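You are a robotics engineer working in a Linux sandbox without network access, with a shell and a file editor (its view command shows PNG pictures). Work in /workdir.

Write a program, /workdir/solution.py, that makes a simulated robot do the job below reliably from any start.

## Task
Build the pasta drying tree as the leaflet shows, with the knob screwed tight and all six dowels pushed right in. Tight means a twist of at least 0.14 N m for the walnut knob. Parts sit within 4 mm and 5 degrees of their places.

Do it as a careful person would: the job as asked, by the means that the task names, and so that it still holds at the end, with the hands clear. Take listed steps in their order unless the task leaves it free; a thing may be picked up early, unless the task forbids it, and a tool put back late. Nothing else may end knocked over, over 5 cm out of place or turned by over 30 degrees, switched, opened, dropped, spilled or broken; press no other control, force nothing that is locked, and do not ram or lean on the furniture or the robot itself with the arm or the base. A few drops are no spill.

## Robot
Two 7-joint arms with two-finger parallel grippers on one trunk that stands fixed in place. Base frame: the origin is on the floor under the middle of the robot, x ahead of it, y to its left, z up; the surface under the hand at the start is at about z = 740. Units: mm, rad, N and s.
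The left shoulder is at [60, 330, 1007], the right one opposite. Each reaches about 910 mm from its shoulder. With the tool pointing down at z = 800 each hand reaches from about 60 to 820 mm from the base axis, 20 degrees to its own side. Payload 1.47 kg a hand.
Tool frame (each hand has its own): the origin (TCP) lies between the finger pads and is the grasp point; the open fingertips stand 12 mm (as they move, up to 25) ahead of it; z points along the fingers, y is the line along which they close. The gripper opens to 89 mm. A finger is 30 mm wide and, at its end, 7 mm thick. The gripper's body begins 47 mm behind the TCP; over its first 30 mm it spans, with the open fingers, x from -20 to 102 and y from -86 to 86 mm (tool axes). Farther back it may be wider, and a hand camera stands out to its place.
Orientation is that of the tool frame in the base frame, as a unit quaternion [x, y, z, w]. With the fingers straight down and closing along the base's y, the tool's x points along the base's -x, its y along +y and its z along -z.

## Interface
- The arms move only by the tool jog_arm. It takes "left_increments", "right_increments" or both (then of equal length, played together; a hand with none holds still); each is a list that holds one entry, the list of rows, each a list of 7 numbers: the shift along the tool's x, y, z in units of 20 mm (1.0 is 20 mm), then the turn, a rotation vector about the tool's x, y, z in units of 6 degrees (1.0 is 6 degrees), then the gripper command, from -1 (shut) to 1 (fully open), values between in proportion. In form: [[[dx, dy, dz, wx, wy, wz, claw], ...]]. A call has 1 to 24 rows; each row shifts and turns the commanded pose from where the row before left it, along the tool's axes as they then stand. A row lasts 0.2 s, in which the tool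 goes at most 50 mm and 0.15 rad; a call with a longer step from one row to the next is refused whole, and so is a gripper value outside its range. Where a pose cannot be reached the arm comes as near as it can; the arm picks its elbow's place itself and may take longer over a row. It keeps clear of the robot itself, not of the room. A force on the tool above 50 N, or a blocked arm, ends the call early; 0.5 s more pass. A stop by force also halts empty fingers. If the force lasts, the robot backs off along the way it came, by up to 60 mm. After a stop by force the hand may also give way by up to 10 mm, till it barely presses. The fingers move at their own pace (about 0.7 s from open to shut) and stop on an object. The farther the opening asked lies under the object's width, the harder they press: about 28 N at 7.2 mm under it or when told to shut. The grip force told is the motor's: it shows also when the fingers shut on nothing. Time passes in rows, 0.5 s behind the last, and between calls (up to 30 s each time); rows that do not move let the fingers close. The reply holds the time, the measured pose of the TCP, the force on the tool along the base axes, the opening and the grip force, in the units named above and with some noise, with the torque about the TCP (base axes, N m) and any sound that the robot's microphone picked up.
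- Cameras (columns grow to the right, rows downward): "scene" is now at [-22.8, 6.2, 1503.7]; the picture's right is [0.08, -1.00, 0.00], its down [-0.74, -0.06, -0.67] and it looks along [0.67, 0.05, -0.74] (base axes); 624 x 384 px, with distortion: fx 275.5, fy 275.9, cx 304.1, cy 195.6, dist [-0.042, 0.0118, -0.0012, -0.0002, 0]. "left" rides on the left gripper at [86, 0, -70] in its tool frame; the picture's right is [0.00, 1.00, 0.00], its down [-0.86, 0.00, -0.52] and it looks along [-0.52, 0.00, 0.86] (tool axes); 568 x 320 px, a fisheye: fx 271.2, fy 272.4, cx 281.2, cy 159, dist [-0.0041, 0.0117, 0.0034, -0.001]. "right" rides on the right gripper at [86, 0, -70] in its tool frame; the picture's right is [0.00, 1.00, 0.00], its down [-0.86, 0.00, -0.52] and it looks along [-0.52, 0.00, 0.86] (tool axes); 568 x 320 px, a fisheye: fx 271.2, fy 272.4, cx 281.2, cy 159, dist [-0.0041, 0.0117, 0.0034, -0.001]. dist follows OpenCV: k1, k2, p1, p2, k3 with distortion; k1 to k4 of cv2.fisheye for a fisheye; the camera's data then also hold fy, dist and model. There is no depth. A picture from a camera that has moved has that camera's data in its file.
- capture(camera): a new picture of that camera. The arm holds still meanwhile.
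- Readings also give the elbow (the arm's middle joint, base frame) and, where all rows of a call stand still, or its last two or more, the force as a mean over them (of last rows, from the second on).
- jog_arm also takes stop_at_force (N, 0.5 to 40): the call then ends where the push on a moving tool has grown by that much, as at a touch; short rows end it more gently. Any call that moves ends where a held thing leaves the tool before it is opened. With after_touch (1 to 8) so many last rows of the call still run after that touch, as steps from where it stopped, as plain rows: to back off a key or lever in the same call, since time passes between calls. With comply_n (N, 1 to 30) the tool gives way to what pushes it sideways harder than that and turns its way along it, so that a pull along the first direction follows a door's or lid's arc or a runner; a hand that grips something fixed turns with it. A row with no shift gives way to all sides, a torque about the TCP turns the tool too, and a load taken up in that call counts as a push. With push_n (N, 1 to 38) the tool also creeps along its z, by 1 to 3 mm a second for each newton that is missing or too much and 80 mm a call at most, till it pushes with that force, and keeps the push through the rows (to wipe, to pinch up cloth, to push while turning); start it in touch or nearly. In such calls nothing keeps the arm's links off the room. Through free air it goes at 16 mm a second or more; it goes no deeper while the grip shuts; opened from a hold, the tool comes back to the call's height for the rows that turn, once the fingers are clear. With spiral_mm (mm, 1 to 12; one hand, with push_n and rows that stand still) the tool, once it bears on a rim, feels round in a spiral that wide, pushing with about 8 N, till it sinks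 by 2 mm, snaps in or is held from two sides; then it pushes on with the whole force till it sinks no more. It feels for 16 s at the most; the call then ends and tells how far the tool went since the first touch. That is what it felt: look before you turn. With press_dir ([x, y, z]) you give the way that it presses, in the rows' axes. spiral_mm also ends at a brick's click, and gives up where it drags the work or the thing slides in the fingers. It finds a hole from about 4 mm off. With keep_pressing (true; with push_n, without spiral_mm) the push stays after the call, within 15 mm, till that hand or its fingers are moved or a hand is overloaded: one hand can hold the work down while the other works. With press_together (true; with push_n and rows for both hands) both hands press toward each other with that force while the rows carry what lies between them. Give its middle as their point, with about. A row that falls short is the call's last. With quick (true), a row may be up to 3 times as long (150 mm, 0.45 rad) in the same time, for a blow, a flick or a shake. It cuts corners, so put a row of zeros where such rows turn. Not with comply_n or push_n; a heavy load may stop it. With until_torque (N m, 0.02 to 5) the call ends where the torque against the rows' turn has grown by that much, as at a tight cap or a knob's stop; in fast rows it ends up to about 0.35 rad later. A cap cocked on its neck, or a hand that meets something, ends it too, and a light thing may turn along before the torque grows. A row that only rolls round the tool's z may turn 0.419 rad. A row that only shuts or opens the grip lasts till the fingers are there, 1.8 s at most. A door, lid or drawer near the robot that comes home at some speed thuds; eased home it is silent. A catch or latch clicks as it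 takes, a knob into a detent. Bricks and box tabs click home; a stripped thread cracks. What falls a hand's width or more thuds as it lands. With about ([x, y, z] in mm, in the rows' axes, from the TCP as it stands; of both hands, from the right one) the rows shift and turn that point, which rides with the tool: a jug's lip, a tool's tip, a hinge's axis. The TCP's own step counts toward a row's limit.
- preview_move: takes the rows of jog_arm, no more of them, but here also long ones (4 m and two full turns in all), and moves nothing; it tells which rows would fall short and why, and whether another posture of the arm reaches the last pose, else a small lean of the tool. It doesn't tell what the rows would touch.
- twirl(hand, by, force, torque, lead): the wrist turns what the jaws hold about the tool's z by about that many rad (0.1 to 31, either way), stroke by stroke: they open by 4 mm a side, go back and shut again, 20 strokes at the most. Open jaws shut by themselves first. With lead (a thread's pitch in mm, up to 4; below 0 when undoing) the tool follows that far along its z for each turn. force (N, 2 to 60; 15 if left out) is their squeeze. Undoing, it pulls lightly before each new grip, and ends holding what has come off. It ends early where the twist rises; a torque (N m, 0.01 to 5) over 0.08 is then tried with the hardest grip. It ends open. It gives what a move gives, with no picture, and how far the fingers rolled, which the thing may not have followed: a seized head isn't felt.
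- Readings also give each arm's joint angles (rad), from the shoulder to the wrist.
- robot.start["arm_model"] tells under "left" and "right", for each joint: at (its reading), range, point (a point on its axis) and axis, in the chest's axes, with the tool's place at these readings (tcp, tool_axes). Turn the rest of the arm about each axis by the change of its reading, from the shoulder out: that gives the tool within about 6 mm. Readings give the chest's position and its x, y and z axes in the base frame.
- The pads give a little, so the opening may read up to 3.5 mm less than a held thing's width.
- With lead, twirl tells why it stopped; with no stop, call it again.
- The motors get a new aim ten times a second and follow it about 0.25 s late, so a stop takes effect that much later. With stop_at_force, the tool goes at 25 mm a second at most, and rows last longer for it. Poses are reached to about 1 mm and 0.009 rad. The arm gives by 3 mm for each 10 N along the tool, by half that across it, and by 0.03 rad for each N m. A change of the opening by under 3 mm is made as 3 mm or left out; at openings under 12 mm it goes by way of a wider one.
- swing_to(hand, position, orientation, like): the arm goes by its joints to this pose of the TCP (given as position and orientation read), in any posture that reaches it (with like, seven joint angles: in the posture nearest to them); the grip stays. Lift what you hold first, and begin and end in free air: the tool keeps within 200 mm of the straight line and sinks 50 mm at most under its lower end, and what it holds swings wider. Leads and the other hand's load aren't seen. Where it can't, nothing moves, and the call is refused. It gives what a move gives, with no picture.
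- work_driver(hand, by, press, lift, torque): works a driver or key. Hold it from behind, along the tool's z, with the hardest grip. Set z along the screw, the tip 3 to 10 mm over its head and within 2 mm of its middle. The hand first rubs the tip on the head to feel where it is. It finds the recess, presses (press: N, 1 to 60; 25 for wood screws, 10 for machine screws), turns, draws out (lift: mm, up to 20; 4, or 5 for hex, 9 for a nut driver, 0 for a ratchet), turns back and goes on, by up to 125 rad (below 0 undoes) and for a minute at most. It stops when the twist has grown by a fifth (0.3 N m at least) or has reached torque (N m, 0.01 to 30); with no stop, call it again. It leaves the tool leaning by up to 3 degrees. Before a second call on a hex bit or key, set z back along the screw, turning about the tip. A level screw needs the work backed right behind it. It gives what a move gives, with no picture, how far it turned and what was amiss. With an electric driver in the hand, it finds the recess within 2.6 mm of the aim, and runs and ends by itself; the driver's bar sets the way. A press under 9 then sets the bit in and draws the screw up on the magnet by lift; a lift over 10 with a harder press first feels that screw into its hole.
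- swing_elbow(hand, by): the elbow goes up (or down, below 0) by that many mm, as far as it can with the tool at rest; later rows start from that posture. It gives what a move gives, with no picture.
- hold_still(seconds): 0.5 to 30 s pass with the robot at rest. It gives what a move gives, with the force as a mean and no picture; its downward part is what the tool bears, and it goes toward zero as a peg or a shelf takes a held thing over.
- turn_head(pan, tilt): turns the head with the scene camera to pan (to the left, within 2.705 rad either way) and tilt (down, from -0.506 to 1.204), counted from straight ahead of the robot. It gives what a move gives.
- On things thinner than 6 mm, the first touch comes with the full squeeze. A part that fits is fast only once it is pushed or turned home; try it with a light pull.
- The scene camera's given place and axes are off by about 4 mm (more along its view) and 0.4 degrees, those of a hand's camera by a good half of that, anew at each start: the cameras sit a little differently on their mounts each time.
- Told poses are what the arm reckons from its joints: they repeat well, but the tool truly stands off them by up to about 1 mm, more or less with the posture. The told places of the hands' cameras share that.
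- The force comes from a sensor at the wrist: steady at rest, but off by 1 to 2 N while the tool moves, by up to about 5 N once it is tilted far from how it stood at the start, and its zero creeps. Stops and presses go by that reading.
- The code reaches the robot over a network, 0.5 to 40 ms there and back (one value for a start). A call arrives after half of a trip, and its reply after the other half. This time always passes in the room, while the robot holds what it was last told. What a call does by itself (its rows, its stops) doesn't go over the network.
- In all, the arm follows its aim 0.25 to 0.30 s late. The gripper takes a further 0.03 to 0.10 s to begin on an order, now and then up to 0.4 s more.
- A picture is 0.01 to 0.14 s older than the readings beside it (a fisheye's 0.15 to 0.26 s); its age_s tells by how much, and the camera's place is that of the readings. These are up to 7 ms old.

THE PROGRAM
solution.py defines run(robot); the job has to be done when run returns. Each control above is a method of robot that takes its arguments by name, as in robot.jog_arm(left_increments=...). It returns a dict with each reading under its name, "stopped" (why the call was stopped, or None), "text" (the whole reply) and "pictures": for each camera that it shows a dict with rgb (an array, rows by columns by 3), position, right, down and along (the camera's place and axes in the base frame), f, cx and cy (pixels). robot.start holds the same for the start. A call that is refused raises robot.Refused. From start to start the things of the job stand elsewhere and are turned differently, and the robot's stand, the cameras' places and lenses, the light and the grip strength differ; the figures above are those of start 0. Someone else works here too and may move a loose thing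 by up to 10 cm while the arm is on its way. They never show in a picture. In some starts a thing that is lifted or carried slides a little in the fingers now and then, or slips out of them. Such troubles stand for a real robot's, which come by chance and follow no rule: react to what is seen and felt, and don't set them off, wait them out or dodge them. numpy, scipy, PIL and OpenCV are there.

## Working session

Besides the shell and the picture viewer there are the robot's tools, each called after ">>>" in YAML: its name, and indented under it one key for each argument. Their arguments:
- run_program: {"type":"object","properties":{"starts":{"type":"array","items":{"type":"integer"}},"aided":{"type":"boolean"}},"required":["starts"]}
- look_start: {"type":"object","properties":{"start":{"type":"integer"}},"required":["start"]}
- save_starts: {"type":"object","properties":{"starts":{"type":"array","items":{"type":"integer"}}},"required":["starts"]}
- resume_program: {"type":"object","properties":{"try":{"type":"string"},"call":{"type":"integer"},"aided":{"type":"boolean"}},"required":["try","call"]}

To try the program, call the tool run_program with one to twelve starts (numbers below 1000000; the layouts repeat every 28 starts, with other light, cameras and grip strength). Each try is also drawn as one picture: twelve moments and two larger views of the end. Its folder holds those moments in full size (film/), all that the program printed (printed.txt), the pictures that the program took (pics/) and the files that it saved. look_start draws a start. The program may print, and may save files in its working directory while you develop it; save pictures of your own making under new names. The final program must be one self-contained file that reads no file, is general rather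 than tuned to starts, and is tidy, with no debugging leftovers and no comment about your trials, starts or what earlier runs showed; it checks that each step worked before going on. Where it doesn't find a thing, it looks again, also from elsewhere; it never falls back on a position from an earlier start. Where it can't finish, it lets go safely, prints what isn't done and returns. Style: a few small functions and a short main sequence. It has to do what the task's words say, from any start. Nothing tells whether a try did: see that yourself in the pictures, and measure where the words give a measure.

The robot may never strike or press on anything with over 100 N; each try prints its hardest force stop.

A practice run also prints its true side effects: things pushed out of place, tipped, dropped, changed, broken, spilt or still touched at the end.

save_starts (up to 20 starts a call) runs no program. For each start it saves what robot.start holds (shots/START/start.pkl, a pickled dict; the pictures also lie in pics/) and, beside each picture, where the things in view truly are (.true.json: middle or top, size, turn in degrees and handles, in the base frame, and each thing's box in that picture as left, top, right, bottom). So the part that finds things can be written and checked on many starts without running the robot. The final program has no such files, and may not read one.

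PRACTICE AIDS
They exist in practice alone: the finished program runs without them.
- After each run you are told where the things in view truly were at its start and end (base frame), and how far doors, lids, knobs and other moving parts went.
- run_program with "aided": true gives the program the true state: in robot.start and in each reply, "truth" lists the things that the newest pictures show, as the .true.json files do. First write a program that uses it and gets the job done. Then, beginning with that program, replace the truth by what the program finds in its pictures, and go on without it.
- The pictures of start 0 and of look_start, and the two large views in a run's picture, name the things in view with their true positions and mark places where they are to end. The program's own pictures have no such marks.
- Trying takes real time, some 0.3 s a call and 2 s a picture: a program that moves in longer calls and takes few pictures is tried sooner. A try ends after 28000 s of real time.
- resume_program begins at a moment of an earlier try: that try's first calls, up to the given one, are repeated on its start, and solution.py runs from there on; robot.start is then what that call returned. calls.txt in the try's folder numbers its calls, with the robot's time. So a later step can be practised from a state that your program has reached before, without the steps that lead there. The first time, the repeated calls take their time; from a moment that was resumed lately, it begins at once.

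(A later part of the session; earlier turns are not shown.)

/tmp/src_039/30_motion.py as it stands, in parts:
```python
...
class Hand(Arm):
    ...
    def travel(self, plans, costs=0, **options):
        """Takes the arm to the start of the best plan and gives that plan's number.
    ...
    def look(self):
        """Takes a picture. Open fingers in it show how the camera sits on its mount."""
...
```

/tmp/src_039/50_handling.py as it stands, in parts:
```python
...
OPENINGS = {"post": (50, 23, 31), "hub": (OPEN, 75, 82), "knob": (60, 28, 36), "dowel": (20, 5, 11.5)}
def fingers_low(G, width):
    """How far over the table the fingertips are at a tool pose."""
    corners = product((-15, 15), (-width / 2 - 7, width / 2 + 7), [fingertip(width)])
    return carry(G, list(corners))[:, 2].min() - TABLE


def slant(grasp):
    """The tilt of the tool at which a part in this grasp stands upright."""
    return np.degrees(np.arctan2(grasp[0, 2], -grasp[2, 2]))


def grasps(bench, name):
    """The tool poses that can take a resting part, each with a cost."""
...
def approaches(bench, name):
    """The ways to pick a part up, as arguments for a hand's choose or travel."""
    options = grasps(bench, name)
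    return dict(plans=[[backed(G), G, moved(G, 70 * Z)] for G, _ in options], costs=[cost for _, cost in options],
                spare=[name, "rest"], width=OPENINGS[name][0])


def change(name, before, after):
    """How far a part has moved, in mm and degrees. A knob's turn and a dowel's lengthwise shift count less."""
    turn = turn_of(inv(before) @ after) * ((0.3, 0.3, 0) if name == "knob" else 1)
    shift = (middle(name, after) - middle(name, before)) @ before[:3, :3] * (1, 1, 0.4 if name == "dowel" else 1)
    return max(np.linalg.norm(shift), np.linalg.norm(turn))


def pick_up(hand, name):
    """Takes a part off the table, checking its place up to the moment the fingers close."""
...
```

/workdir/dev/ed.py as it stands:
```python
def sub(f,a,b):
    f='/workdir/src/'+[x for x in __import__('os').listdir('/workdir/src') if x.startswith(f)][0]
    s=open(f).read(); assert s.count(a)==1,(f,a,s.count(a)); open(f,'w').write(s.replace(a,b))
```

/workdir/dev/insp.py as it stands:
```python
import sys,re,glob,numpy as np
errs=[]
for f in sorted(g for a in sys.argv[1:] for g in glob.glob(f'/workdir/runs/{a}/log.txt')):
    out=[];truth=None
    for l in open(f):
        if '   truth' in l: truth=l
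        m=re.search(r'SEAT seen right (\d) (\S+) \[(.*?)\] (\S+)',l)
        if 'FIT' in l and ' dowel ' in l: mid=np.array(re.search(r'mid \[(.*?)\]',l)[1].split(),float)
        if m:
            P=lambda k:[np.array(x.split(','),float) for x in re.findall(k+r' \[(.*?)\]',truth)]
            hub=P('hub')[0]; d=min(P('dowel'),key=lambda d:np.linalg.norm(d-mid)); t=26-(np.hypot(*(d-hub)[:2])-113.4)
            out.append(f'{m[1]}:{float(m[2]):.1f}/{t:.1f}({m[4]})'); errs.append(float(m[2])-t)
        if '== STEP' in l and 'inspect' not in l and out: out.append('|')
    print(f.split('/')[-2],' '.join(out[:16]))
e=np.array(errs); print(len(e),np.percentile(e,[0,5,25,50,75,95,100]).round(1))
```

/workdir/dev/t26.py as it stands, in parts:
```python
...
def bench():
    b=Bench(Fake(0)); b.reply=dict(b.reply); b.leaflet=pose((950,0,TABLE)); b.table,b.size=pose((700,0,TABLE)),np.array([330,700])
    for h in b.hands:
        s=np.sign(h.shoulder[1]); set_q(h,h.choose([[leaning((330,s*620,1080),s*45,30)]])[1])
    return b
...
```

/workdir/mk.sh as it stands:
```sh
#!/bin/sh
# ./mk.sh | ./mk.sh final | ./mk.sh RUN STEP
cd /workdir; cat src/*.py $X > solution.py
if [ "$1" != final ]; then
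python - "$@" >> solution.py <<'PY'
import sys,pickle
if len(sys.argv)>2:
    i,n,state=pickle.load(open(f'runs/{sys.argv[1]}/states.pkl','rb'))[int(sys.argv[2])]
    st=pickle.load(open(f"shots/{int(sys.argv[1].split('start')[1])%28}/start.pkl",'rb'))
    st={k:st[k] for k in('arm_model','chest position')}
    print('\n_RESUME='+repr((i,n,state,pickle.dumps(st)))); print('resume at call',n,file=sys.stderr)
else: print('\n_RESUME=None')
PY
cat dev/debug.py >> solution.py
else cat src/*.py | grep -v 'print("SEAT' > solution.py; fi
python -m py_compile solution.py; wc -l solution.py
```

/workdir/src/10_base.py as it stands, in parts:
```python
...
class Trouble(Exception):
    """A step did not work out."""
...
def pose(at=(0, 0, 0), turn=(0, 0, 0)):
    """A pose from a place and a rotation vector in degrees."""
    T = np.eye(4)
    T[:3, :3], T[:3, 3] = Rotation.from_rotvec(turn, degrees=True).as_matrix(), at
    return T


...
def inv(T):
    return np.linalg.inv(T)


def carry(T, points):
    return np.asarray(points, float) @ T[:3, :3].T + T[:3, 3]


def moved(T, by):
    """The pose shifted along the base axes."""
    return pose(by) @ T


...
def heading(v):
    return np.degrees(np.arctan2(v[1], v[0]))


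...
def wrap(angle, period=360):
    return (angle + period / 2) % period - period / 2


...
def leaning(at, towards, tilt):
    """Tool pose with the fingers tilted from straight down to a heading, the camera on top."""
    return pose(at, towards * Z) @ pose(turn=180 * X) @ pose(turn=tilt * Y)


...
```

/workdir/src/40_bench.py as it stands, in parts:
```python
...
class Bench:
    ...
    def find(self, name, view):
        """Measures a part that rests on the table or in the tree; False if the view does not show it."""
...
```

>>> run_program:
  starts: [360,365,366,367,368,369]
  aided: true

```text
start 360: the program ran to its end; ended at 1534 s after 1043 calls; force stops 0; side effects: none; picture: runs/053_start360/film.png
truly, at the start (base frame, mm): marble foot middle [592.0, 73.0, 772.0], turned 88.0 degrees; beech post middle [404.0, -187.0, 753.0], turned 101.0 degrees; six-sided hub middle [613.0, -372.0, 758.0], turned -153.0 degrees; birch dowel middle [454.0, 335.0, 757.0], turned 3.0 degrees; birch dowel middle [494.0, 337.0, 757.0], turned 3.0 degrees; birch dowel middle [534.0, 339.0, 757.0], turned 3.0 degrees; birch dowel middle [575.0, 342.0, 757.0], turned -177.0 degrees; birch dowel middle [614.0, 344.0, 757.0], turned 3.0 degrees; birch dowel middle [654.0, 346.0, 757.0], turned 3.0 degrees; walnut knob middle [574.0, -178.0, 758.0], turned -106.0 degrees; dowel rest middle [555.0, 340.0, 748.0], turned -87.0 degrees
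truly, at the end (base frame, mm): marble foot middle [558.0, -183.0, 772.0], turned -26.0 degrees; beech post middle [558.0, -183.0, 922.0], turned -85.0 degrees; six-sided hub middle [558.0, -183.0, 1052.0], turned 158.0 degrees; birch dowel middle [663.0, -225.0, 1062.0], turned -80.0 degrees; birch dowel middle [646.0, -112.0, 1062.0], turned -22.0 degrees; birch dowel middle [542.0, -71.0, 1062.0], turned 37.0 degrees; birch dowel middle [453.0, -141.0, 1062.0], turned -142.0 degrees; birch dowel middle [470.0, -254.0, 1062.0], turned 156.0 degrees; birch dowel middle [575.0, -295.0, 1062.0], turned -142.0 degrees; walnut knob middle [558.0, -183.0, 1088.0], turned 156.0 degrees
190 short face 2
1043 The drying tree is built.

start 365: the program ran to its end; ended at 1187 s after 783 calls; force stops 0; side effects: none; picture: runs/053_start365/film.png
truly, at the start (base frame, mm): marble foot middle [739.0, -99.0, 772.0], turned -106.0 degrees; beech post middle [605.0, -378.0, 753.0], turned 99.0 degrees; six-sided hub middle [538.0, -117.0, 758.0], turned 71.0 degrees; birch dowel middle [569.0, 215.0, 757.0], turned 18.0 degrees; birch dowel middle [607.0, 227.0, 757.0], turned 18.0 degrees; birch dowel middle [645.0, 239.0, 757.0], turned 18.0 degrees; birch dowel middle [684.0, 252.0, 757.0], turned -162.0 degrees; birch dowel middle [721.0, 264.0, 757.0], turned 18.0 degrees; birch dowel middle [759.0, 276.0, 757.0], turned 18.0 degrees; walnut knob middle [687.0, -361.0, 758.0], turned -29.0 degrees; dowel rest middle [665.0, 245.0, 748.0], turned -72.0 degrees
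truly, at the end (base frame, mm): marble foot middle [553.0, -195.0, 772.0], turned -75.0 degrees; beech post middle [553.0, -195.0, 922.0], turned 45.0 degrees; six-sided hub middle [553.0, -195.0, 1052.0], turned 163.0 degrees; birch dowel middle [444.0, -164.0, 1063.0], turned 168.0 degrees; birch dowel middle [471.0, -274.0, 1063.0], turned 168.0 degrees; birch dowel middle [580.0, -305.0, 1062.0], turned -131.0 degrees; birch dowel middle [662.0, -226.0, 1063.0], turned 36.0 degrees; birch dowel middle [635.0, -117.0, 1063.0], turned -11.0 degrees; birch dowel middle [526.0, -85.0, 1063.0], turned 46.0 degrees; walnut knob middle [553.0, -195.0, 1088.0], turned 46.0 degrees
194 short face 1
783 The drying tree is built.

start 366: the program ran to its end; ended at 1427 s after 986 calls; force stops 0; side effects: none; picture: runs/053_start366/film.png
truly, at the start (base frame, mm): marble foot middle [627.0, -56.0, 772.0], turned -87.0 degrees; beech post middle [610.0, -445.0, 753.0], turned 108.0 degrees; six-sided hub middle [760.0, -340.0, 758.0], turned 20.0 degrees; birch dowel middle [499.0, 172.0, 757.0], turned 11.0 degrees; birch dowel middle [538.0, 180.0, 757.0], turned 11.0 degrees; birch dowel middle [577.0, 187.0, 757.0], turned 11.0 degrees; birch dowel middle [618.0, 195.0, 757.0], turned -169.0 degrees; birch dowel middle [656.0, 202.0, 757.0], turned 11.0 degrees; birch dowel middle [695.0, 209.0, 757.0], turned 11.0 degrees; walnut knob middle [748.0, -191.0, 758.0], turned 55.0 degrees; dowel rest middle [598.0, 191.0, 748.0], turned -79.0 degrees
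truly, at the end (base frame, mm): marble foot middle [545.0, -171.0, 772.0], turned 94.0 degrees; beech post middle [545.0, -171.0, 922.0], turned 155.0 degrees; six-sided hub middle [545.0, -171.0, 1052.0], turned -83.0 degrees; birch dowel middle [560.0, -283.0, 1062.0], turned -139.0 degrees; birch dowel middle [650.0, -213.0, 1062.0], turned -84.0 degrees; birch dowel middle [635.0, -102.0, 1063.0], turned -22.0 degrees; birch dowel middle [531.0, -59.0, 1063.0], turned 152.0 degrees; birch dowel middle [440.0, -128.0, 1063.0], turned 100.0 degrees; birch dowel middle [456.0, -240.0, 1064.0], turned 162.0 degrees; walnut knob middle [545.0, -171.0, 1088.0], turned -149.0 degrees
188 short face 3
986 The drying tree is built.

start 367: the program ran to its end; ended at 1368 s after 919 calls; force stops 0; side effects: none; picture: runs/053_start367/film.png
truly, at the start (base frame, mm): marble foot middle [626.0, -81.0, 772.0], turned 169.0 degrees; beech post middle [596.0, -411.0, 753.0], turned 73.0 degrees; six-sided hub middle [736.0, -305.0, 758.0], turned -71.0 degrees; birch dowel middle [544.0, 193.0, 757.0], turned -11.0 degrees; birch dowel middle [583.0, 185.0, 757.0], turned -11.0 degrees; birch dowel middle [622.0, 177.0, 757.0], turned -11.0 degrees; birch dowel middle [663.0, 169.0, 757.0], turned 169.0 degrees; birch dowel middle [701.0, 161.0, 757.0], turned -11.0 degrees; birch dowel middle [740.0, 153.0, 757.0], turned -11.0 degrees; walnut knob middle [695.0, -418.0, 758.0], turned -162.0 degrees
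truly, at the end (base frame, mm): marble foot middle [574.0, -181.0, 772.0], turned 165.0 degrees; beech post middle [574.0, -181.0, 922.0], turned -76.0 degrees; six-sided hub middle [574.0, -181.0, 1052.0], turned -139.0 degrees; birch dowel middle [659.0, -105.0, 1062.0], turned -20.0 degrees; birch dowel middle [551.0, -70.0, 1062.0], turned 41.0 degrees; birch dowel middle [466.0, -147.0, 1062.0], turned 100.0 degrees; birch dowel middle [490.0, -257.0, 1062.0], turned -79.0 degrees; birch dowel middle [600.0, -291.0, 1064.0], turned -134.0 degrees; birch dowel middle [682.0, -215.0, 1062.0], turned 44.0 degrees; walnut knob middle [574.0, -181.0, 1088.0], turned 166.0 degrees
196 short face 1
919 The drying tree is built.

start 368: the program ran to its end; ended at 1441 s after 936 calls; force stops 0; side effects: none; picture: runs/053_start368/film.png
truly, at the start (base frame, mm): marble foot middle [590.0, -36.0, 772.0], turned 173.0 degrees; beech post middle [438.0, -254.0, 753.0], turned 87.0 degrees; six-sided hub middle [601.0, -215.0, 758.0], turned -16.0 degrees; birch dowel middle [521.0, 258.0, 757.0], turned -20.0 degrees; birch dowel middle [558.0, 244.0, 757.0], turned -20.0 degrees; birch dowel middle [595.0, 230.0, 757.0], turned -20.0 degrees; birch dowel middle [634.0, 215.0, 757.0], turned 160.0 degrees; birch dowel middle [670.0, 202.0, 757.0], turned -20.0 degrees; birch dowel middle [708.0, 188.0, 757.0], turned -20.0 degrees; walnut knob middle [726.0, -321.0, 758.0], turned 82.0 degrees; dowel rest middle [615.0, 223.0, 748.0], turned -110.0 degrees
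truly, at the end (base frame, mm): marble foot middle [548.0, -181.0, 772.0], turned 33.0 degrees; beech post middle [548.0, -180.0, 922.0], turned 154.0 degrees; six-sided hub middle [548.0, -180.0, 1052.0], turned -144.0 degrees; birch dowel middle [561.0, -293.0, 1062.0], turned -143.0 degrees; birch dowel middle [652.0, -226.0, 1062.0], turned -83.0 degrees; birch dowel middle [640.0, -114.0, 1062.0], turned -26.0 degrees; birch dowel middle [535.0, -68.0, 1062.0], turned 153.0 degrees; birch dowel middle [458.0, -249.0, 1062.0], turned -83.0 degrees; birch dowel middle [444.0, -135.0, 1062.0], turned -142.0 degrees; walnut knob middle [548.0, -180.0, 1088.0], turned -25.0 degrees
187 short face 3
936 The drying tree is built.

start 369: the program ran to its end; ended at 653 s after 467 calls; force stops 0; side effects: none; picture: runs/053_start369/film.png
truly, at the start (base frame, mm): marble foot middle [673.0, -29.0, 772.0], turned 128.0 degrees; beech post middle [501.0, -276.0, 753.0], turned 84.0 degrees; six-sided hub middle [668.0, -355.0, 758.0], turned 6.0 degrees; birch dowel middle [541.0, 233.0, 757.0], turned 15.0 degrees; birch dowel middle [580.0, 243.0, 757.0], turned 15.0 degrees; birch dowel middle [618.0, 253.0, 757.0], turned 15.0 degrees; birch dowel middle [658.0, 264.0, 757.0], turned -165.0 degrees; birch dowel middle [696.0, 274.0, 757.0], turned 15.0 degrees; birch dowel middle [734.0, 284.0, 757.0], turned 15.0 degrees; walnut knob middle [770.0, -211.0, 758.0], turned 47.0 degrees; dowel rest middle [638.0, 258.0, 748.0], turned -75.0 degrees
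truly, at the end (base frame, mm): marble foot middle [562.0, -185.0, 772.0], turned 110.0 degrees; beech post middle [562.0, -184.0, 922.0], turned 51.0 degrees; six-sided hub middle [562.0, -184.0, 1052.0], turned -69.0 degrees; birch dowel middle [541.0, 233.0, 757.0], turned 15.0 degrees; birch dowel middle [580.0, 243.0, 757.0], turned 15.0 degrees; birch dowel middle [618.0, 253.0, 757.0], turned 15.0 degrees; birch dowel middle [658.0, 264.0, 757.0], turned -165.0 degrees; birch dowel middle [696.0, 274.0, 757.0], turned 15.0 degrees; birch dowel middle [734.0, 284.0, 757.0], turned 15.0 degrees; walnut knob middle [876.0, -118.0, 757.0], turned 51.0 degrees
151 Setback: the knob has slipped out of the fingers
184 Setback: the right hand cannot get there
218 Setback: the right hand cannot get there
252 Setback: the right hand cannot get there
286 Setback: the right hand cannot get there
320 Setback: the right hand cannot get there
367 Setback: the right hand cannot get there
388 Setback: the right hand cannot get there
422 Setback: the right hand cannot get there
456 Setback: the right hand cannot get there
467 Not done: knob, dowels
```

```bash
cd /workdir && python dev/insp.py '053_*' | cut -c1-200; C=190 dev/lt 053_start369 140 184 | cut -c1-190 | grep -v "^[0-9]* *FIT.*share 0.[0-4]" | head -40; sed -n '/^def slant/,/^def check_load/p' src/50_handling.py
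```

```text
053_start360 0:26.9/26.5(0.97) 1:27.0/26.2(0.96) 2:22.5/21.5(0.95) 2:21.9/21.5(0.94) 2:22.8/21.5(0.96) 3:26.6/26.3(0.97) 4:26.6/26.3(0.95) 5:26.9/26.1(0.97) |
053_start365 0:26.4/26.1(0.98) 1:25.9/25.5(0.97) 2:26.5/26.1(0.97) 3:27.0/26.1(0.95) 4:26.9/26.2(0.97) 5:26.6/26.1(0.98) |
053_start366 0:26.3/26.5(0.97) 1:26.8/26.2(0.97) 2:26.4/26.6(0.99) 3:22.9/24.0(0.97) 3:23.2/24.0(0.93) 3:22.9/24.0(0.93) 4:26.2/25.9(0.96) 5:26.5/26.8(0.99) |
053_start367 0:26.9/26.1(0.99) 1:24.0/24.3(1.0) 1:24.6/24.3(0.9) 1:24.4/24.3(0.93) 2:26.3/26.2(0.99) 3:26.4/26.1(0.97) 4:25.8/26.4(0.97) 5:26.3/26.2(0.94) |
053_start368 0:25.9/25.2(0.96) 1:26.0/25.9(0.97) 2:27.3/26.8(0.97) 3:22.9/24.0(0.95) 3:23.3/24.0(0.9) 3:8.5/24.0(0.56) 4:26.0/26.1(0.99) 5:25.7/26.0(0.96) |
053_start369 
38 [-15.5  -1.1  -0.3   0.3   0.5   0.9   1.3]
140 t217/14.3 jog_arm l go<slide_tree<set_knob<screw_knob  [ 570.5 -167.2  834.6] F [7.3 9.2 2.1] M [0.32, -0.13, 0.14] w 25.7  
141 t218/3.4 jog_arm l go<slide_tree<set_knob<screw_knob  [ 559.2 -181.6  834.8] F [6.9 7.6 1.6] M [0.22, -0.11, 0.22] w 25.7  
142 t221/3.4 jog_arm l grip<open<slide_tree<set_knob<screw_knob  [ 559.2 -182.   834.8] F [-0.5 -0.2  0.7] M [0.08, 0.06, 0.06] w 88.7  
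143 t223/3.1 jog_arm l go<slide_tree<set_knob<screw_knob  [ 486.6 -133.3  861.5] F [-0.2  0.   0.6] M [0.06, 0.07, 0.01] w 88.7  
144    truth left foot [562, -185, 772] 110/0; post [562, -184, 922] 51/0; hub [562, -184, 1052] -69/0; knob [560, -469, 786] 79/0
144    FIT 77 disc find<slide_tree<set_knob<screw_knob share 0.89 mid [ 563.3 -182.7  770.8] moved [13.3  7.3 -1.2] [ 0.  0. -0.]
144    FIT 78 disc find<slide_tree<set_knob<screw_knob share 0.89 mid [ 563.3 -182.7  770.8] moved [13.3  7.3 -1.2] [ 0.  0. -0.]
144    FIT 79 disc find<slide_tree<set_knob<screw_knob share 0.89 mid [ 563.3 -182.7  770.8] moved [-1.7 -7.7 -1.2] [ 0.  0. -0.]
151 t233/1.7 swing_to r swing<travel<hold_over<set_knob<screw_knob  [ 621.3 -447.4  924.2] F [ 0.1  0.2 -0.8] M [-0.03, 0.01, -0.02] w 0.0 STOP stopped (right hand): the held thing left the 
151 ## Setback: the knob has slipped out of the fingers
152 t234/2.2 jog_arm l grip<let_go<free_hands  [ 330.4  619.5 1080.1] F [-0.2  0.   0.4] M [-0.02, 0.0, -0.01] w 88.7  
153 t237/1.9 jog_arm l go<let_go<free_hands  [ 309.2  597.8 1174.6] F [-0.1 -0.1  0.6] M [-0.03, 0.02, 0.01] w 88.7  
154 t239/1.9 jog_arm r grip<let_go<free_hands  [ 621.4 -448.5  923.7] F [ 0.2  0.2 -0.7] M [-0.04, 0.02, -0.02] w 21.9  
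155 t241/2.1 jog_arm r go<let_go<free_hands  [ 611.  -440.8 1023.9] F [ 0.   0.2 -0.9] M [-0.03, -0.01, -0.01] w 21.9  
161 t250/0.8 turn_head r outlooks<survey {'pan': 0, 'tilt': 0.85} [ 331.  -619.1 1080.3] F [ 0.1  0.2 -1.4] M [-0.09, -0.06, -0.02] w 21.9  
162    truth scene foot [562, -185, 772] 110/0; post [562, -184, 922] 51/0; hub [562, -184, 1052] -69/0; knob [876, -118, 757] 51/90
162 ## SEAT sighting foot 0.92 [ 562.5 -187.5  740. ] 0.0
162 ## SEAT sighting rest 0.98 [640.  257.5 740. ] 106.0
162 ## SEAT sighting knob 0.52 [ 867.5 -115.   740. ] 0.0
163 t252/1.9 turn_head r outlooks<survey {'pan': 0.25, 'tilt': 0.75} [ 331.  -619.1 1080.3] F [ 0.3  0.3 -1.2] M [-0.08, -0.02, -0.03] w 21.9  
164    truth scene foot [562, -185, 772] 110/0; post [562, -184, 922] 51/0; hub [562, -184, 1052] -69/0; knob [876, -118, 757] 51/90
164 ## SEAT sighting knob 0.54 [ 867.5 -115.   740. ] 0.0
171    truth left foot [562, -185, 772] 110/0; post [562, -184, 922] 51/0; hub [562, -184, 1052] -69/0; knob [876, -118, 757] 51/90
177 ## SEAT sighting knob 0.58 [ 870.  -107.5  740. ] 0.0
178 t270/2.2 jog_arm r grip<open<pick_up<take<set_knob  [ 329.8 -619.5 1080.2] F [ 0.4  0.4 -1.5] M [-0.12, -0.03, -0.05] w 88.7  
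184    truth right foot [562, -185, 772] 110/0; post [562, -184, 922] 51/0; hub [562, -184, 1052] -69/0; knob [876, -118, 757] 51/90
184    FIT 83 knob find<pick_up<take<set_knob<screw_knob share 0.51 mid [ 875.1 -117.1  758.2] moved [5.1 0.4 0.2] [0.  0.  2.6]
184    FIT 85 knob find<pick_up<take<set_knob<screw_knob share 0.51 mid [ 869.2 -115.   758.1] moved [-0.8  2.5  0.1] [0.  0.  0.8]
184    FIT 91 knob find<pick_up<take<set_knob<screw_knob share 0.60 mid [ 876.4 -111.8  748. ] moved [ 6.   5.6 -9. ] [-6.6 -1.1  3.2]
184    FIT 92 knob find<pick_up<take<set_knob<screw_knob share 0.84 mid [ 876.6 -117.1  756.9] moved [ 6.2  0.3 -0.1] [-3.9 -3.5  9. ]
184    FIT 93 knob find<pick_up<take<set_knob<screw_knob share 0.79 mid [ 877.7 -117.   753.2] moved [ 7.4  0.3 -3.8] [-4.7 -5.1  9.6]
184    FIT 94 knob find<pick_up<take<set_knob<screw_knob share 0.89 mid [ 876.8 -116.7  755.8] moved [ 6.5  0.6 -1.2] [ -3.5  -3.2 -33.5]
184    FIT 95 knob find<pick_up<take<set_knob<screw_knob share 0.65 mid [ 876.8 -115.4  757.2] moved [6.5 2.  0.2] [ -2.    0.3 -15.6]
184    FIT 97 knob find<pick_up<take<set_knob<screw_knob share 0.54 mid [ 867.5 -115.3  755.9] moved [-2.9  2.  -1.1] [ -0.8  -0.6 -13. ]
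184 ## Setback: the right hand cannot get there
def slant(grasp):
    """The tilt of the tool at which a part in this grasp stands upright."""
    return np.degrees(np.arctan2(grasp[0, 2], -grasp[2, 2]))


def grasps(bench, name):
    """The tool poses that can take a resting part, each with a cost."""
    T, found = bench.parts[name], []
    if name == "post":
        return [(T @ leaning((14.6, 0, z), 180, tilt), abs(z - 100) / 25 + abs(tilt - 75) / 10)
                for z in (70, 100, 135, 170) for tilt in (75, 90)]
    if name == "hub":
        best = 50 if apart(bench.parts["foot"][:3, 3], bench.right.shoulder) < 780 else 70
        ways = [(T, tilt, abs(tilt - best) / 12) for tilt in (35, 50, 60, 72)] + [(T @ HUB_OVER, 60, 6)]
        for (hub, tilt, cost), towards, short in product(ways, range(30, 390, 60), (0, 9)):
            G = hub @ leaning(28 * Z - short * level(towards), towards, tilt)
            if fingers_low(G, 84) > 4:
                found.append((G, cost + short / 6))
        return found
    if name == "knob":
        headings = range(-180, 180, 30) if abs(T[2, 2]) > 0.9 else heading(T[:3, 2]) + np.array([0, 180])
        for towards, tilt in product(headings, (0, 35, 58, -32)):
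            G = leaning(carry(T, 22 * Z), towards, tilt) @ pose(-11 * Z)
            G = moved(G, max(0, 1.5 - fingers_low(G, 0)) * Z)
            found.append((G, abs(slant(inv(G) @ T) - 5) / 3))
        return found
    for way, roll in product((1, -1), (0, 10, -10, 20, -20, 30, -30)):
        axis = frame(middle(name, T), Z, way * T[:3, 2]) @ pose(-30 * X, roll * X)
        height = np.interp(carry(T, (100 - 30 * way) * Z)[2] - TABLE, (10.5, REST_HEIGHT, 27), (1, 7.5, 23))
        rise = height - fingers_low(axis @ leaning((0, 0, 0), 0, 55), 24)
        found.append((axis @ leaning(rise / np.cos(np.radians(roll)) * Z, 0, 55), abs(roll) / 12))
    return found


def backed(T, by=60):
    """A tool pose drawn back and up from T, along the faces of the fingers."""
    return T @ pose(by * (0.7 * T[2, :3] * (1, 0, 1) - Z))


def approaches(bench, name):
    """The ways to pick a part up, as arguments for a hand's choose or travel."""
    options = grasps(bench, name)
    return dict(plans=[[backed(G), G, moved(G, 70 * Z)] for G, _ in options], costs=[cost for _, cost in options],
                spare=[name, "rest"], width=OPENINGS[name][0])


def change(name, before, after):
    """How far a part has moved, in mm and degrees. A knob's turn and a dowel's lengthwise shift count less."""
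    turn = turn_of(inv(before) @ after) * ((0.3, 0.3, 0) if name == "knob" else 1)
    shift = (middle(name, after) - middle(name, before)) @ before[:3, :3] * (1, 1, 0.4 if name == "dowel" else 1)
    return max(np.linalg.norm(shift), np.linalg.norm(turn))


def pick_up(hand, name):
    """Takes a part off the table, checking its place up to the moment the fingers close."""
    bench, (opening, least, most) = hand.bench, OPENINGS[name]
    for _ in range(6):
        believed, ways = bench.parts[name], approaches(bench, name)
        hand.open()
        planned = ways["plans"][hand.travel(**ways)][1]
        start = hand.tool
        if not bench.find(name, hand.look()):
            raise Trouble(f"the {name} is not where it was")
        if change(name, believed, bench.parts[name]) > 8:
            continue
        grasp = min((G for G, _ in grasps(bench, name)), key=lambda G: np.linalg.norm((G - planned) * (99, 99, 99, 1)))
        hand.grip(opening)
        hand.go(backed(grasp, 25))
        hand.go(grasp, exact=True, stop_at_force=7)
        believed, blocked = bench.parts[name], np.linalg.norm((hand.tool - grasp)[:3, 3]) > 2.5
        if not blocked and bench.find(name, hand.look()) and change(name, believed, bench.parts[name]) < 2.5:
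            break
        hand.go(start)
    else:
        raise Trouble(f"the {name} does not stay in place")
    if not least < hand.grip(0) < most:
        raise Trouble(f"the fingers missed the {name}")
    hand.load, hand.grasp = name, inv(hand.tool) @ bench.parts[name]
    if name == "dowel" and hand.grasp[2, 2] > 0:
        hand.grasp = hand.grasp @ pose(DOWEL_LENGTH * Z, 180 * X)
    hand.go(moved(hand.tool, 70 * Z), step=12)
    if name == "knob":
        check_load(hand, [hand.look()])


def rolls_in_fingers(hand):
    """The grasps that agree with the opening: the post, taken across its corners, may have rolled."""
    if hand.load != "post":
        return [hand.grasp]
    rolled = np.degrees(np.arccos(min(hand.width / POST_CORNERS, 1)))
    believed = wrap(heading(inv(hand.grasp)[:3, 1]) - 30, 60)
    return [hand.grasp @ pose(turn=(believed - roll) * Z) for roll in (rolled, -rolled)]


def check_load(hand, views):
```

View /workdir/runs/053_start369/film.png

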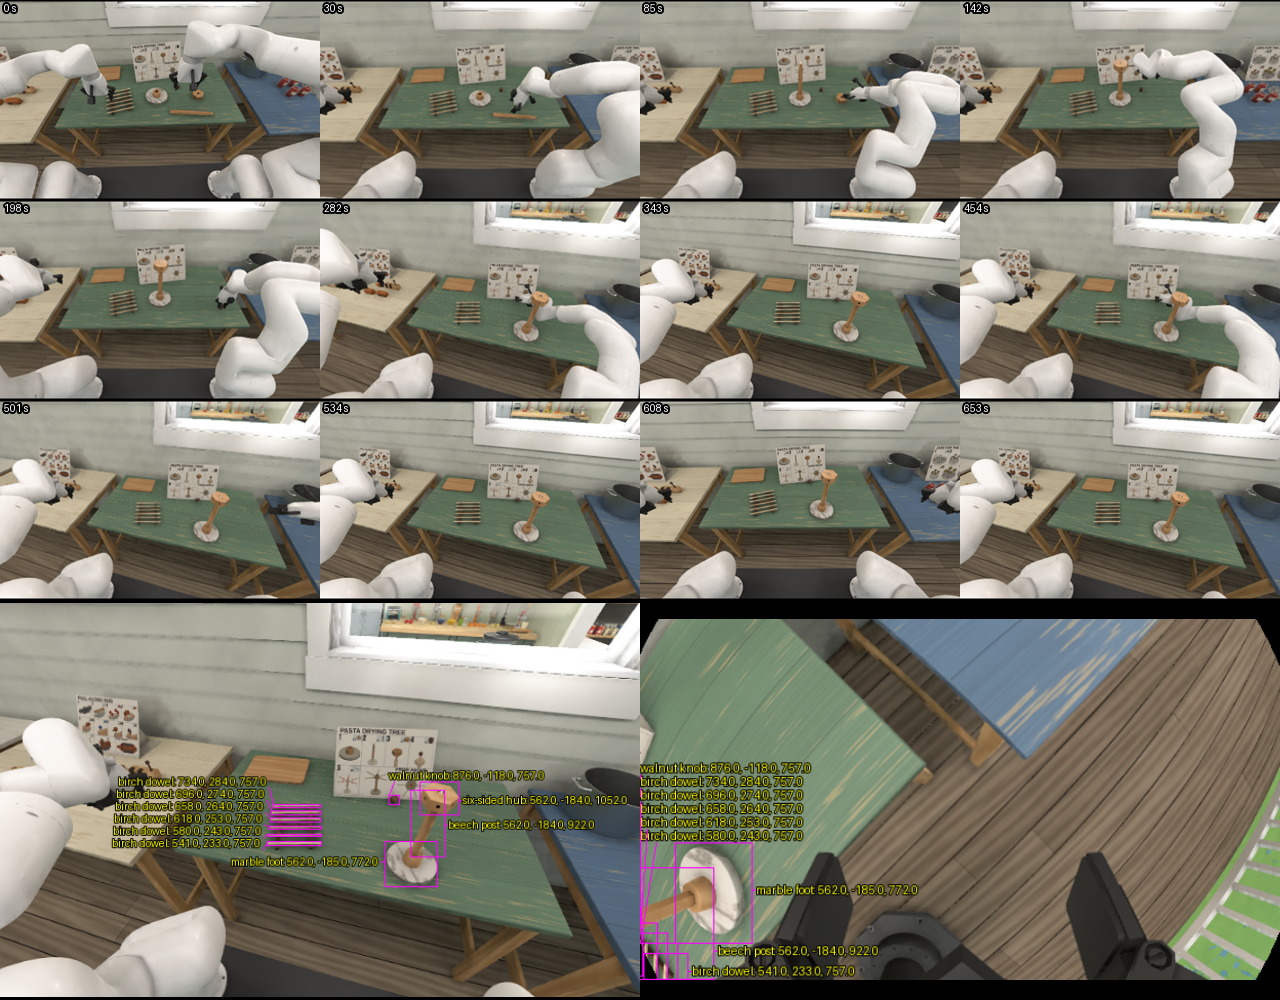

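```bash
cd /workdir && cp -r src /tmp/src_053 && cat > /tmp/p.py <<'E'
import sys; sys.path.insert(0,'/workdir/dev')
from ed import sub
sub('50','''        headings = range(-180, 180, 30) if abs(T[2, 2]) > 0.9 else heading(T[:3, 2]) + np.array([0, 180])
        for towards, tilt in product(headings, (0, 35, 58, -32)):
            G = leaning(carry(T, 22 * Z), towards, tilt) @ pose(-11 * Z)
            G = moved(G, max(0, 1.5 - fingers_low(G, 0)) * Z)
            found.append((G, abs(slant(inv(G) @ T) - 5) / 3))
''','''        lying = abs(T[2, 2]) <= 0.9
        for turn, tilt in product(range(-180, 180, 30), (0, 35, 58, -32)):
            G = leaning(carry(T, 22 * Z), turn + lying * heading(T[:3, 2]), tilt) @ pose(-11 * Z)
            G = moved(G, max(0, 1.5 - fingers_low(G, 0)) * Z)
            askew = lying * abs(wrap(turn, 180))
            found.append((G, 100 + askew / 30 if askew else abs(slant(inv(G) @ T) - 5) / 3))
''')
sub('50','"knob": (60, 28, 36)','"knob": (60, 28, 42)')
E
python /tmp/p.py && cat > /tmp/first.py <<'E'

_screw_knob=screw_knob; _FIRST=[True]
def screw_knob(bench):
    if _FIRST[0]:
        _FIRST[0]=False; _N[0]=155; bench.left.claw=1.0; bench.right.claw=-0.5; raise Trouble('resumed')
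    _screw_knob(bench); raise SystemExit
E
X=/tmp/first.py ./mk.sh 053_start369 3
```

```text
1523 solution.pyresume at call 87
```

>>> resume_program:
  try: "053_start369"
  call: 155
  aided: true

```text
start 369: the program ran to its end; ended at 1019 s after 443 calls; force stops 0; side effects: none; picture: runs/054_start369/film.png
truly, at the start (base frame, mm): marble foot middle [673.0, -29.0, 772.0], turned 128.0 degrees; beech post middle [501.0, -276.0, 753.0], turned 84.0 degrees; six-sided hub middle [668.0, -355.0, 758.0], turned 6.0 degrees; birch dowel middle [541.0, 233.0, 757.0], turned 15.0 degrees; birch dowel middle [580.0, 243.0, 757.0], turned 15.0 degrees; birch dowel middle [618.0, 253.0, 757.0], turned 15.0 degrees; birch dowel middle [658.0, 264.0, 757.0], turned -165.0 degrees; birch dowel middle [696.0, 274.0, 757.0], turned 15.0 degrees; birch dowel middle [734.0, 284.0, 757.0], turned 15.0 degrees; walnut knob middle [770.0, -211.0, 758.0], turned 47.0 degrees; dowel rest middle [638.0, 258.0, 748.0], turned -75.0 degrees
truly, at the end (base frame, mm): marble foot middle [562.0, -185.0, 772.0], turned 110.0 degrees; beech post middle [562.0, -184.0, 922.0], turned 52.0 degrees; six-sided hub middle [562.0, -184.0, 1052.0], turned -66.0 degrees; birch dowel middle [541.0, 233.0, 757.0], turned 15.0 degrees; birch dowel middle [580.0, 243.0, 757.0], turned 15.0 degrees; birch dowel middle [618.0, 253.0, 757.0], turned 15.0 degrees; birch dowel middle [658.0, 264.0, 757.0], turned -165.0 degrees; birch dowel middle [696.0, 274.0, 757.0], turned 15.0 degrees; birch dowel middle [734.0, 284.0, 757.0], turned 15.0 degrees; walnut knob middle [562.0, -184.0, 1088.0], turned -66.0 degrees
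155 Setback: resumed
185 Setback: the left hand cannot get there
300 Setback: the knob does not stay in place
371 Setback: the knob does not stay in place
443 Setback: the knob does not stay in place
```

```bash
cd /workdir && grep -v "swing_to\|hold_still\|FIT\|turn_head\|SEAT sighting" runs/054_start369/log.txt | sed -e 's/   truth \(\w*\) .*knob/T \1 knob/' -e 's/; dowel.*//' -e 's/; board.*//' -e 's/; rest.*//' -e 's/ F \[.*\] w/ w/' -e 's/t[0-9]*\/[0-9.]* jog_arm//' -e 's/<set_knob//' -e 's/<screw_knob//' -e "s/{'stop_at_force': [0-9]*}//" | grep -v "T scene\|grip<open\|free_hands" | cut -c1-110 | awk '$1>=170' | head -120
```

```text
177 T left knob [876, -118, 757] 51/90
185 ## Setback: the left hand cannot get there
204 T left knob [876, -118, 757] 51/90
217 T right knob [876, -118, 757] 51/90
223 T right knob [876, -118, 757] 51/90
224  r grip<pick_up<take  [ 817.4 -137.3  840.5] w 60.0  
225  r go<pick_up<take  [ 844.2 -126.1  797.3] w 60.0  
226  r go<pick_up<take  [ 864.5 -118.1  766.7] w 60.0  
227  r go<pick_up<take  [ 863.4 -118.3  767. ] w 60.0  
228 T right knob [876, -118, 757] 51/90
229  r grip<pick_up<take  [ 863.6 -118.6  766. ] w 40.8  
230  r go<pick_up<take  [ 863.2 -118.3  835.6] w 40.8  
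231 T right knob [875, -113, 827] 51/90
241  r go<put_down<take  [559.8 -50.  785.4] w 40.8  
242  r go<put_down<take  [559.9 -50.1 772.1] w 40.8 STOP stopped in row 11 (right hand): the force on the tool
243  r press<put_down<take {'push_n': 1.5, 'press_dir': [0.5, 0.0, 0.86]} [560.  -50.  772.1] w 40.8  
244  r grip<let_go<put_down<take  [560.1 -50.2 770.9] w 63.2  
245  r go<let_go<put_down<take  [559.8 -19.6 865.2] w 63.2  
254 T right knob [553, -84, 757] 95/90
262 T right knob [553, -84, 757] 95/90
263  r grip<pick_up<take  [527.6 -49.2 860.3] w 60.0  
264  r go<pick_up<take  [537.  -66.  806.7] w 60.0  
265  r go<pick_up<take  [544.3 -74.7 775.6] w 60.0 STOP stopped in row 4 (right hand): the force on the tool c
266  r go<pick_up<take  [527.  -49.6 860.3] w 60.0  
270 T right knob [553, -84, 757] 95/90
271  r grip<pick_up<take  [525.7 -48.9 860. ] w 60.0  
272  r go<pick_up<take  [537.9 -66.8 807.2] w 60.0  
273  r go<pick_up<take  [544.4 -75.2 775.8] w 60.0 STOP stopped in row 4 (right hand): the force on the tool c
274  r go<pick_up<take  [526.1 -48.9 860.4] w 60.0  
278 T right knob [553, -84, 757] 95/90
279  r grip<pick_up<take  [515.1 -33.7 840.3] w 60.0  
280  r go<pick_up<take  [532.2 -57.9 797.7] w 60.0  
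281  r go<pick_up<take  [542.2 -73.4 770.3] w 60.0 STOP stopped in row 4 (right hand): the force on the tool c
282  r go<pick_up<take  [515.2 -33.4 840.3] w 60.0  
286 T right knob [553, -84, 757] 95/90
287  r grip<pick_up<take  [515.  -33.7 840.2] w 60.0  
288  r go<pick_up<take  [532.1 -57.8 797.3] w 60.0  
289  r go<pick_up<take  [543.3 -73.8 769.4] w 60.4  
290  r go<pick_up<take  [543.8 -73.8 769.1] w 61.2  
291  r go<pick_up<take  [515.5 -37.1 835.5] w 60.0  
295 T right knob [553, -84, 757] 95/90
296  r grip<pick_up<take  [515.9 -32.6 840.5] w 60.0  
297  r go<pick_up<take  [534.2 -58.4 797. ] w 60.0  
298  r go<pick_up<take  [544.1 -74.2 768.9] w 60.4  
299  r go<pick_up<take  [544.2 -74.2 768.8] w 60.9  
300  r go<pick_up<take  [516.8 -35.6 835.9] w 60.0  
300 ## Setback: the knob does not stay in place
324 T right knob [553, -84, 757] 95/90
334 T right knob [553, -84, 757] 95/90
335  r grip<pick_up<take  [515.9 -33.  840.4] w 60.0  
336  r go<pick_up<take  [531.9 -59.  796.6] w 60.0  
337  r go<pick_up<take  [543.2 -73.7 770.2] w 60.0 STOP stopped in row 4 (right hand): the force on the tool c
338  r go<pick_up<take  [516.  -32.5 840.6] w 60.0  
342 T right knob [553, -84, 757] 95/90
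343  r grip<pick_up<take  [514.9 -34.2 840.5] w 60.0  
344  r go<pick_up<take  [532.3 -57.7 797.5] w 60.0  
345  r go<pick_up<take  [542.5 -73.9 769. ] w 60.0 STOP stopped in row 4 (right hand): the force on the tool c
346  r go<pick_up<take  [514.8 -33.9 840.1] w 60.0  
350 T right knob [553, -84, 757] 95/90
351  r grip<pick_up<take  [516.2 -33.  839.9] w 60.0  
352  r go<pick_up<take  [531.2 -58.6 797.3] w 60.0  
353  r go<pick_up<take  [542.9 -74.  770.2] w 60.0 STOP stopped in row 4 (right hand): the force on the tool c
354  r go<pick_up<take  [516.4 -32.8 839.8] w 60.0  
358 T right knob [553, -84, 757] 95/90
359  r grip<pick_up<take  [515.4 -33.8 840.6] w 60.0  
360  r go<pick_up<take  [531.7 -57.6 797.3] w 60.0  
361  r go<pick_up<take  [543.1 -72.6 768.7] w 60.4  
362  r go<pick_up<take  [543.1 -72.9 768.5] w 61.2  
363  r go<pick_up<take  [516.8 -38.8 836.6] w 60.0  
367 T right knob [553, -84, 757] 95/90
368  r grip<pick_up<take  [515.3 -33.1 840.6] w 60.0  
369  r go<pick_up<take  [531.8 -58.5 797.1] w 60.0  
370  r go<pick_up<take  [543.4 -73.5 770.2] w 60.0 STOP stopped in row 4 (right hand): the force on the tool c
371  r go<pick_up<take  [515.3 -33.3 840.5] w 60.0  
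371 ## Setback: the knob does not stay in place
396 T right knob [553, -84, 757] 95/90
400 T right knob [553, -84, 757] 95/90
401  r grip<pick_up<take  [529.2 -52.4 862.6] w 60.0  
402  r go<pick_up<take  [538.8 -66.7 807.6] w 60.0  
403  r go<pick_up<take  [545.9 -75.9 776.1] w 60.0 STOP stopped in row 4 (right hand): the force on the tool c
404  r go<pick_up<take  [528.8 -52.8 862. ] w 60.0  
408 T right knob [553, -84, 757] 95/90
409  r grip<pick_up<take  [530.  -50.7 863.2] w 60.0  
410  r go<pick_up<take  [536.9 -66.1 807.4] w 60.0  
411  r go<pick_up<take  [544.  -75.  775.6] w 60.4 STOP stopped in row 4 (right hand): the force on the tool c
412  r go<pick_up<take  [530.  -51.  863.1] w 60.0  
416 T right knob [553, -84, 757] 95/90
417  r grip<pick_up<take  [527.2 -50.6 862.6] w 60.0  
418  r go<pick_up<take  [537.6 -66.7 807.8] w 60.0  
419  r go<pick_up<take  [544.5 -76.  776.5] w 60.0 STOP stopped in row 4 (right hand): the force on the tool c
420  r go<pick_up<take  [526.9 -50.3 862.9] w 60.0  
431 T right knob [553, -84, 757] 95/90
432  r grip<pick_up<take  [514.4 -32.8 841.1] w 60.0  
433  r go<pick_up<take  [531.8 -57.8 797. ] w 60.0  
434  r go<pick_up<take  [542.9 -73.5 770.2] w 60.0 STOP stopped in row 4 (right hand): the force on the tool c
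435  r go<pick_up<take  [514.7 -33.3 841.2] w 60.0  
439 T right knob [553, -84, 757] 95/90
440  r grip<pick_up<take  [514.5 -34.3 841. ] w 60.0  
441  r go<pick_up<take  [531.2 -58.2 797.5] w 60.0  
442  r go<pick_up<take  [542.6 -73.  769.6] w 60.0 STOP stopped in row 4 (right hand): the force on the tool c
443  r go<pick_up<take  [514.8 -33.3 841.2] w 60.0  
443 ## Setback: the knob does not stay in place
465 T right knob [553, -84, 757] 95/90
475 T right knob [553, -84, 757] 95/90
476  r grip<pick_up<take  [515.  -32.9 840.2] w 60.0  
477  r go<pick_up<take  [531.9 -57.9 797.2] w 60.0  
478  r go<pick_up<take  [542.9 -73.4 769. ] w 60.4  
479  r go<pick_up<take  [543.1 -73.2 768.7] w 60.9  
480  r go<pick_up<take  [515.4 -37.4 835.7] w 60.0  
484 T right knob [553, -84, 757] 95/90
485  r grip<pick_up<take  [514.4 -33.4 840.3] w 60.0  
486  r go<pick_up<take  [532.  -57.9 797. ] w 60.0  
487  r go<pick_up<take  [543.1 -73.3 770.3] w 60.4  
488  r go<pick_up<take  [543.2 -73.2 770.2] w 60.0 STOP stopped in row 3 (right hand): the force on the tool c
489  r go<pick_up<take  [514.5 -34.  839.7] w 60.0  
493 T right knob [553, -84, 757] 95/90
494  r grip<pick_up<take  [514.2 -33.9 840.8] w 60.0  
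495  r go<pick_up<take  [532.  -58.5 796.8] w 60.0  
496  r go<pick_up<take  [542.3 -73.8 770.6] w 60.0 STOP stopped in row 4 (right hand): the force on the tool c
497  r go<pick_up<take  [513.7 -34.1 841. ] w 60.0  
```

```bash
cd /workdir && cat > /tmp/p.py <<'E'
import sys; sys.path.insert(0,'/workdir/dev')
from ed import sub
sub('50','''def approaches(bench, name):
    """The ways to pick a part up, as arguments for a hand's choose or travel."""
    options = grasps(bench, name)
''','''def approaches(bench, name, barred=()):
    """The ways to pick a part up, as arguments for a hand's choose or travel.

    Those in which the fingers close along a barred line come last."""
    options = [(G, cost + 200 * sum(abs(G[:3, 1] @ line) > 0.99 for line in barred)) for G, cost in grasps(bench, name)]
''')
sub('50','''    bench, (opening, least, most) = hand.bench, OPENINGS[name]
    for _ in range(6):
        believed, ways = bench.parts[name], approaches(bench, name)
''','''    bench, (opening, least, most), barred = hand.bench, OPENINGS[name], []
    for _ in range(6):
        believed, ways = bench.parts[name], approaches(bench, name, barred)
''')
sub('50','''        if not blocked and bench.find(name, hand.look()) and change(name, believed, bench.parts[name]) < 2.5:
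            break
''','''        if blocked:
            barred.append(grasp[:3, 1])
        elif bench.find(name, hand.look()) and change(name, believed, bench.parts[name]) < 2.5:
            break
''')
E
python /tmp/p.py && X=/tmp/first.py ./mk.sh 053_start369 3; awk 'length>120' src/*.py; for f in runs/03[78]_*/log.txt runs/05[23]_*/log.txt; do grep -c "go<pick_up.*STOP" $f; done | tr '\n' ' '
```

```text
1527 solution.py
            print("SEAT", round(gone, 1), round(pushes[-1], 1), (left.read("wrist_force") - zero + pushes[-1] * way), (right.tool - steady)[:3, 3], right.width)
0 0 1 1 1 0 0 0 0 1 0 0 0 0 0 0 0 0 0 0 0 0 0 0 0 0 0 0 0 0 0 0 0 0 0 0 resume at call 87
```

>>> resume_program:
  try: "053_start369"
  call: 155
  aided: true

```text
start 369: the program ran to its end; ended at 768 s after 266 calls; force stops 0; side effects: none; picture: runs/055_start369/film.png
truly, at the start (base frame, mm): marble foot middle [673.0, -29.0, 772.0], turned 128.0 degrees; beech post middle [501.0, -276.0, 753.0], turned 84.0 degrees; six-sided hub middle [668.0, -355.0, 758.0], turned 6.0 degrees; birch dowel middle [541.0, 233.0, 757.0], turned 15.0 degrees; birch dowel middle [580.0, 243.0, 757.0], turned 15.0 degrees; birch dowel middle [618.0, 253.0, 757.0], turned 15.0 degrees; birch dowel middle [658.0, 264.0, 757.0], turned -165.0 degrees; birch dowel middle [696.0, 274.0, 757.0], turned 15.0 degrees; birch dowel middle [734.0, 284.0, 757.0], turned 15.0 degrees; walnut knob middle [770.0, -211.0, 758.0], turned 47.0 degrees; dowel rest middle [638.0, 258.0, 748.0], turned -75.0 degrees
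truly, at the end (base frame, mm): marble foot middle [562.0, -185.0, 772.0], turned 110.0 degrees; beech post middle [562.0, -185.0, 922.0], turned 51.0 degrees; six-sided hub middle [562.0, -185.0, 1052.0], turned -68.0 degrees; birch dowel middle [541.0, 233.0, 757.0], turned 15.0 degrees; birch dowel middle [580.0, 243.0, 757.0], turned 15.0 degrees; birch dowel middle [618.0, 253.0, 757.0], turned 15.0 degrees; birch dowel middle [658.0, 264.0, 757.0], turned -165.0 degrees; birch dowel middle [696.0, 274.0, 757.0], turned 15.0 degrees; birch dowel middle [734.0, 284.0, 757.0], turned 15.0 degrees; walnut knob middle [562.0, -185.0, 1088.0], turned -130.0 degrees
155 Setback: resumed
185 Setback: the left hand cannot get there
```

```bash
cd /workdir && grep -H "go<pick_up.*STOP" runs/03[78]_*/log.txt | cut -c1-190; grep -c "go<pick_up.*STOP" runs/055_start369/log.txt; ./mk.sh
```

```text
runs/037_start338/log.txt:72 t94/3.5 jog_arm r go<pick_up<take<push_on  [ 760.8 -340.9  837.6] F [ 0.4  0.2 -0.1] M [-0.07, -0.01, -0.1] w 51.3 STOP stopped in row 8 (right hand): the held t
runs/037_start339/log.txt:194 t450/4.2 jog_arm l go<pick_up<take<fetch_dowel<fit_dowel  [549.6 220.4 843.4] F [-0.5  1.7 -0.7] M [-0.23, -0.01, 0.08] w 0.0 STOP stopped in row 8 (left hand):
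runs/037_start340/log.txt:853 t1301/3.3 jog_arm l go<pick_up<take<fetch_dowel<fit_dowel  [544.1  50.8 814.9] F [-0.4 -0.4  0.9] M [0.15, -0.03, 0.04] w 0.0 STOP stopped in row 5 (left hand):
runs/037_start345/log.txt:31 t40/1.4 jog_arm r go<pick_up<take<push_on  [ 491.5 -385.2  818.5] F [ 0.1 -0.2  0. ] M [0.03, 0.02, -0.01] w 0.0 STOP stopped in row 5 (right hand): the held thi
2
1521 solution.py
```

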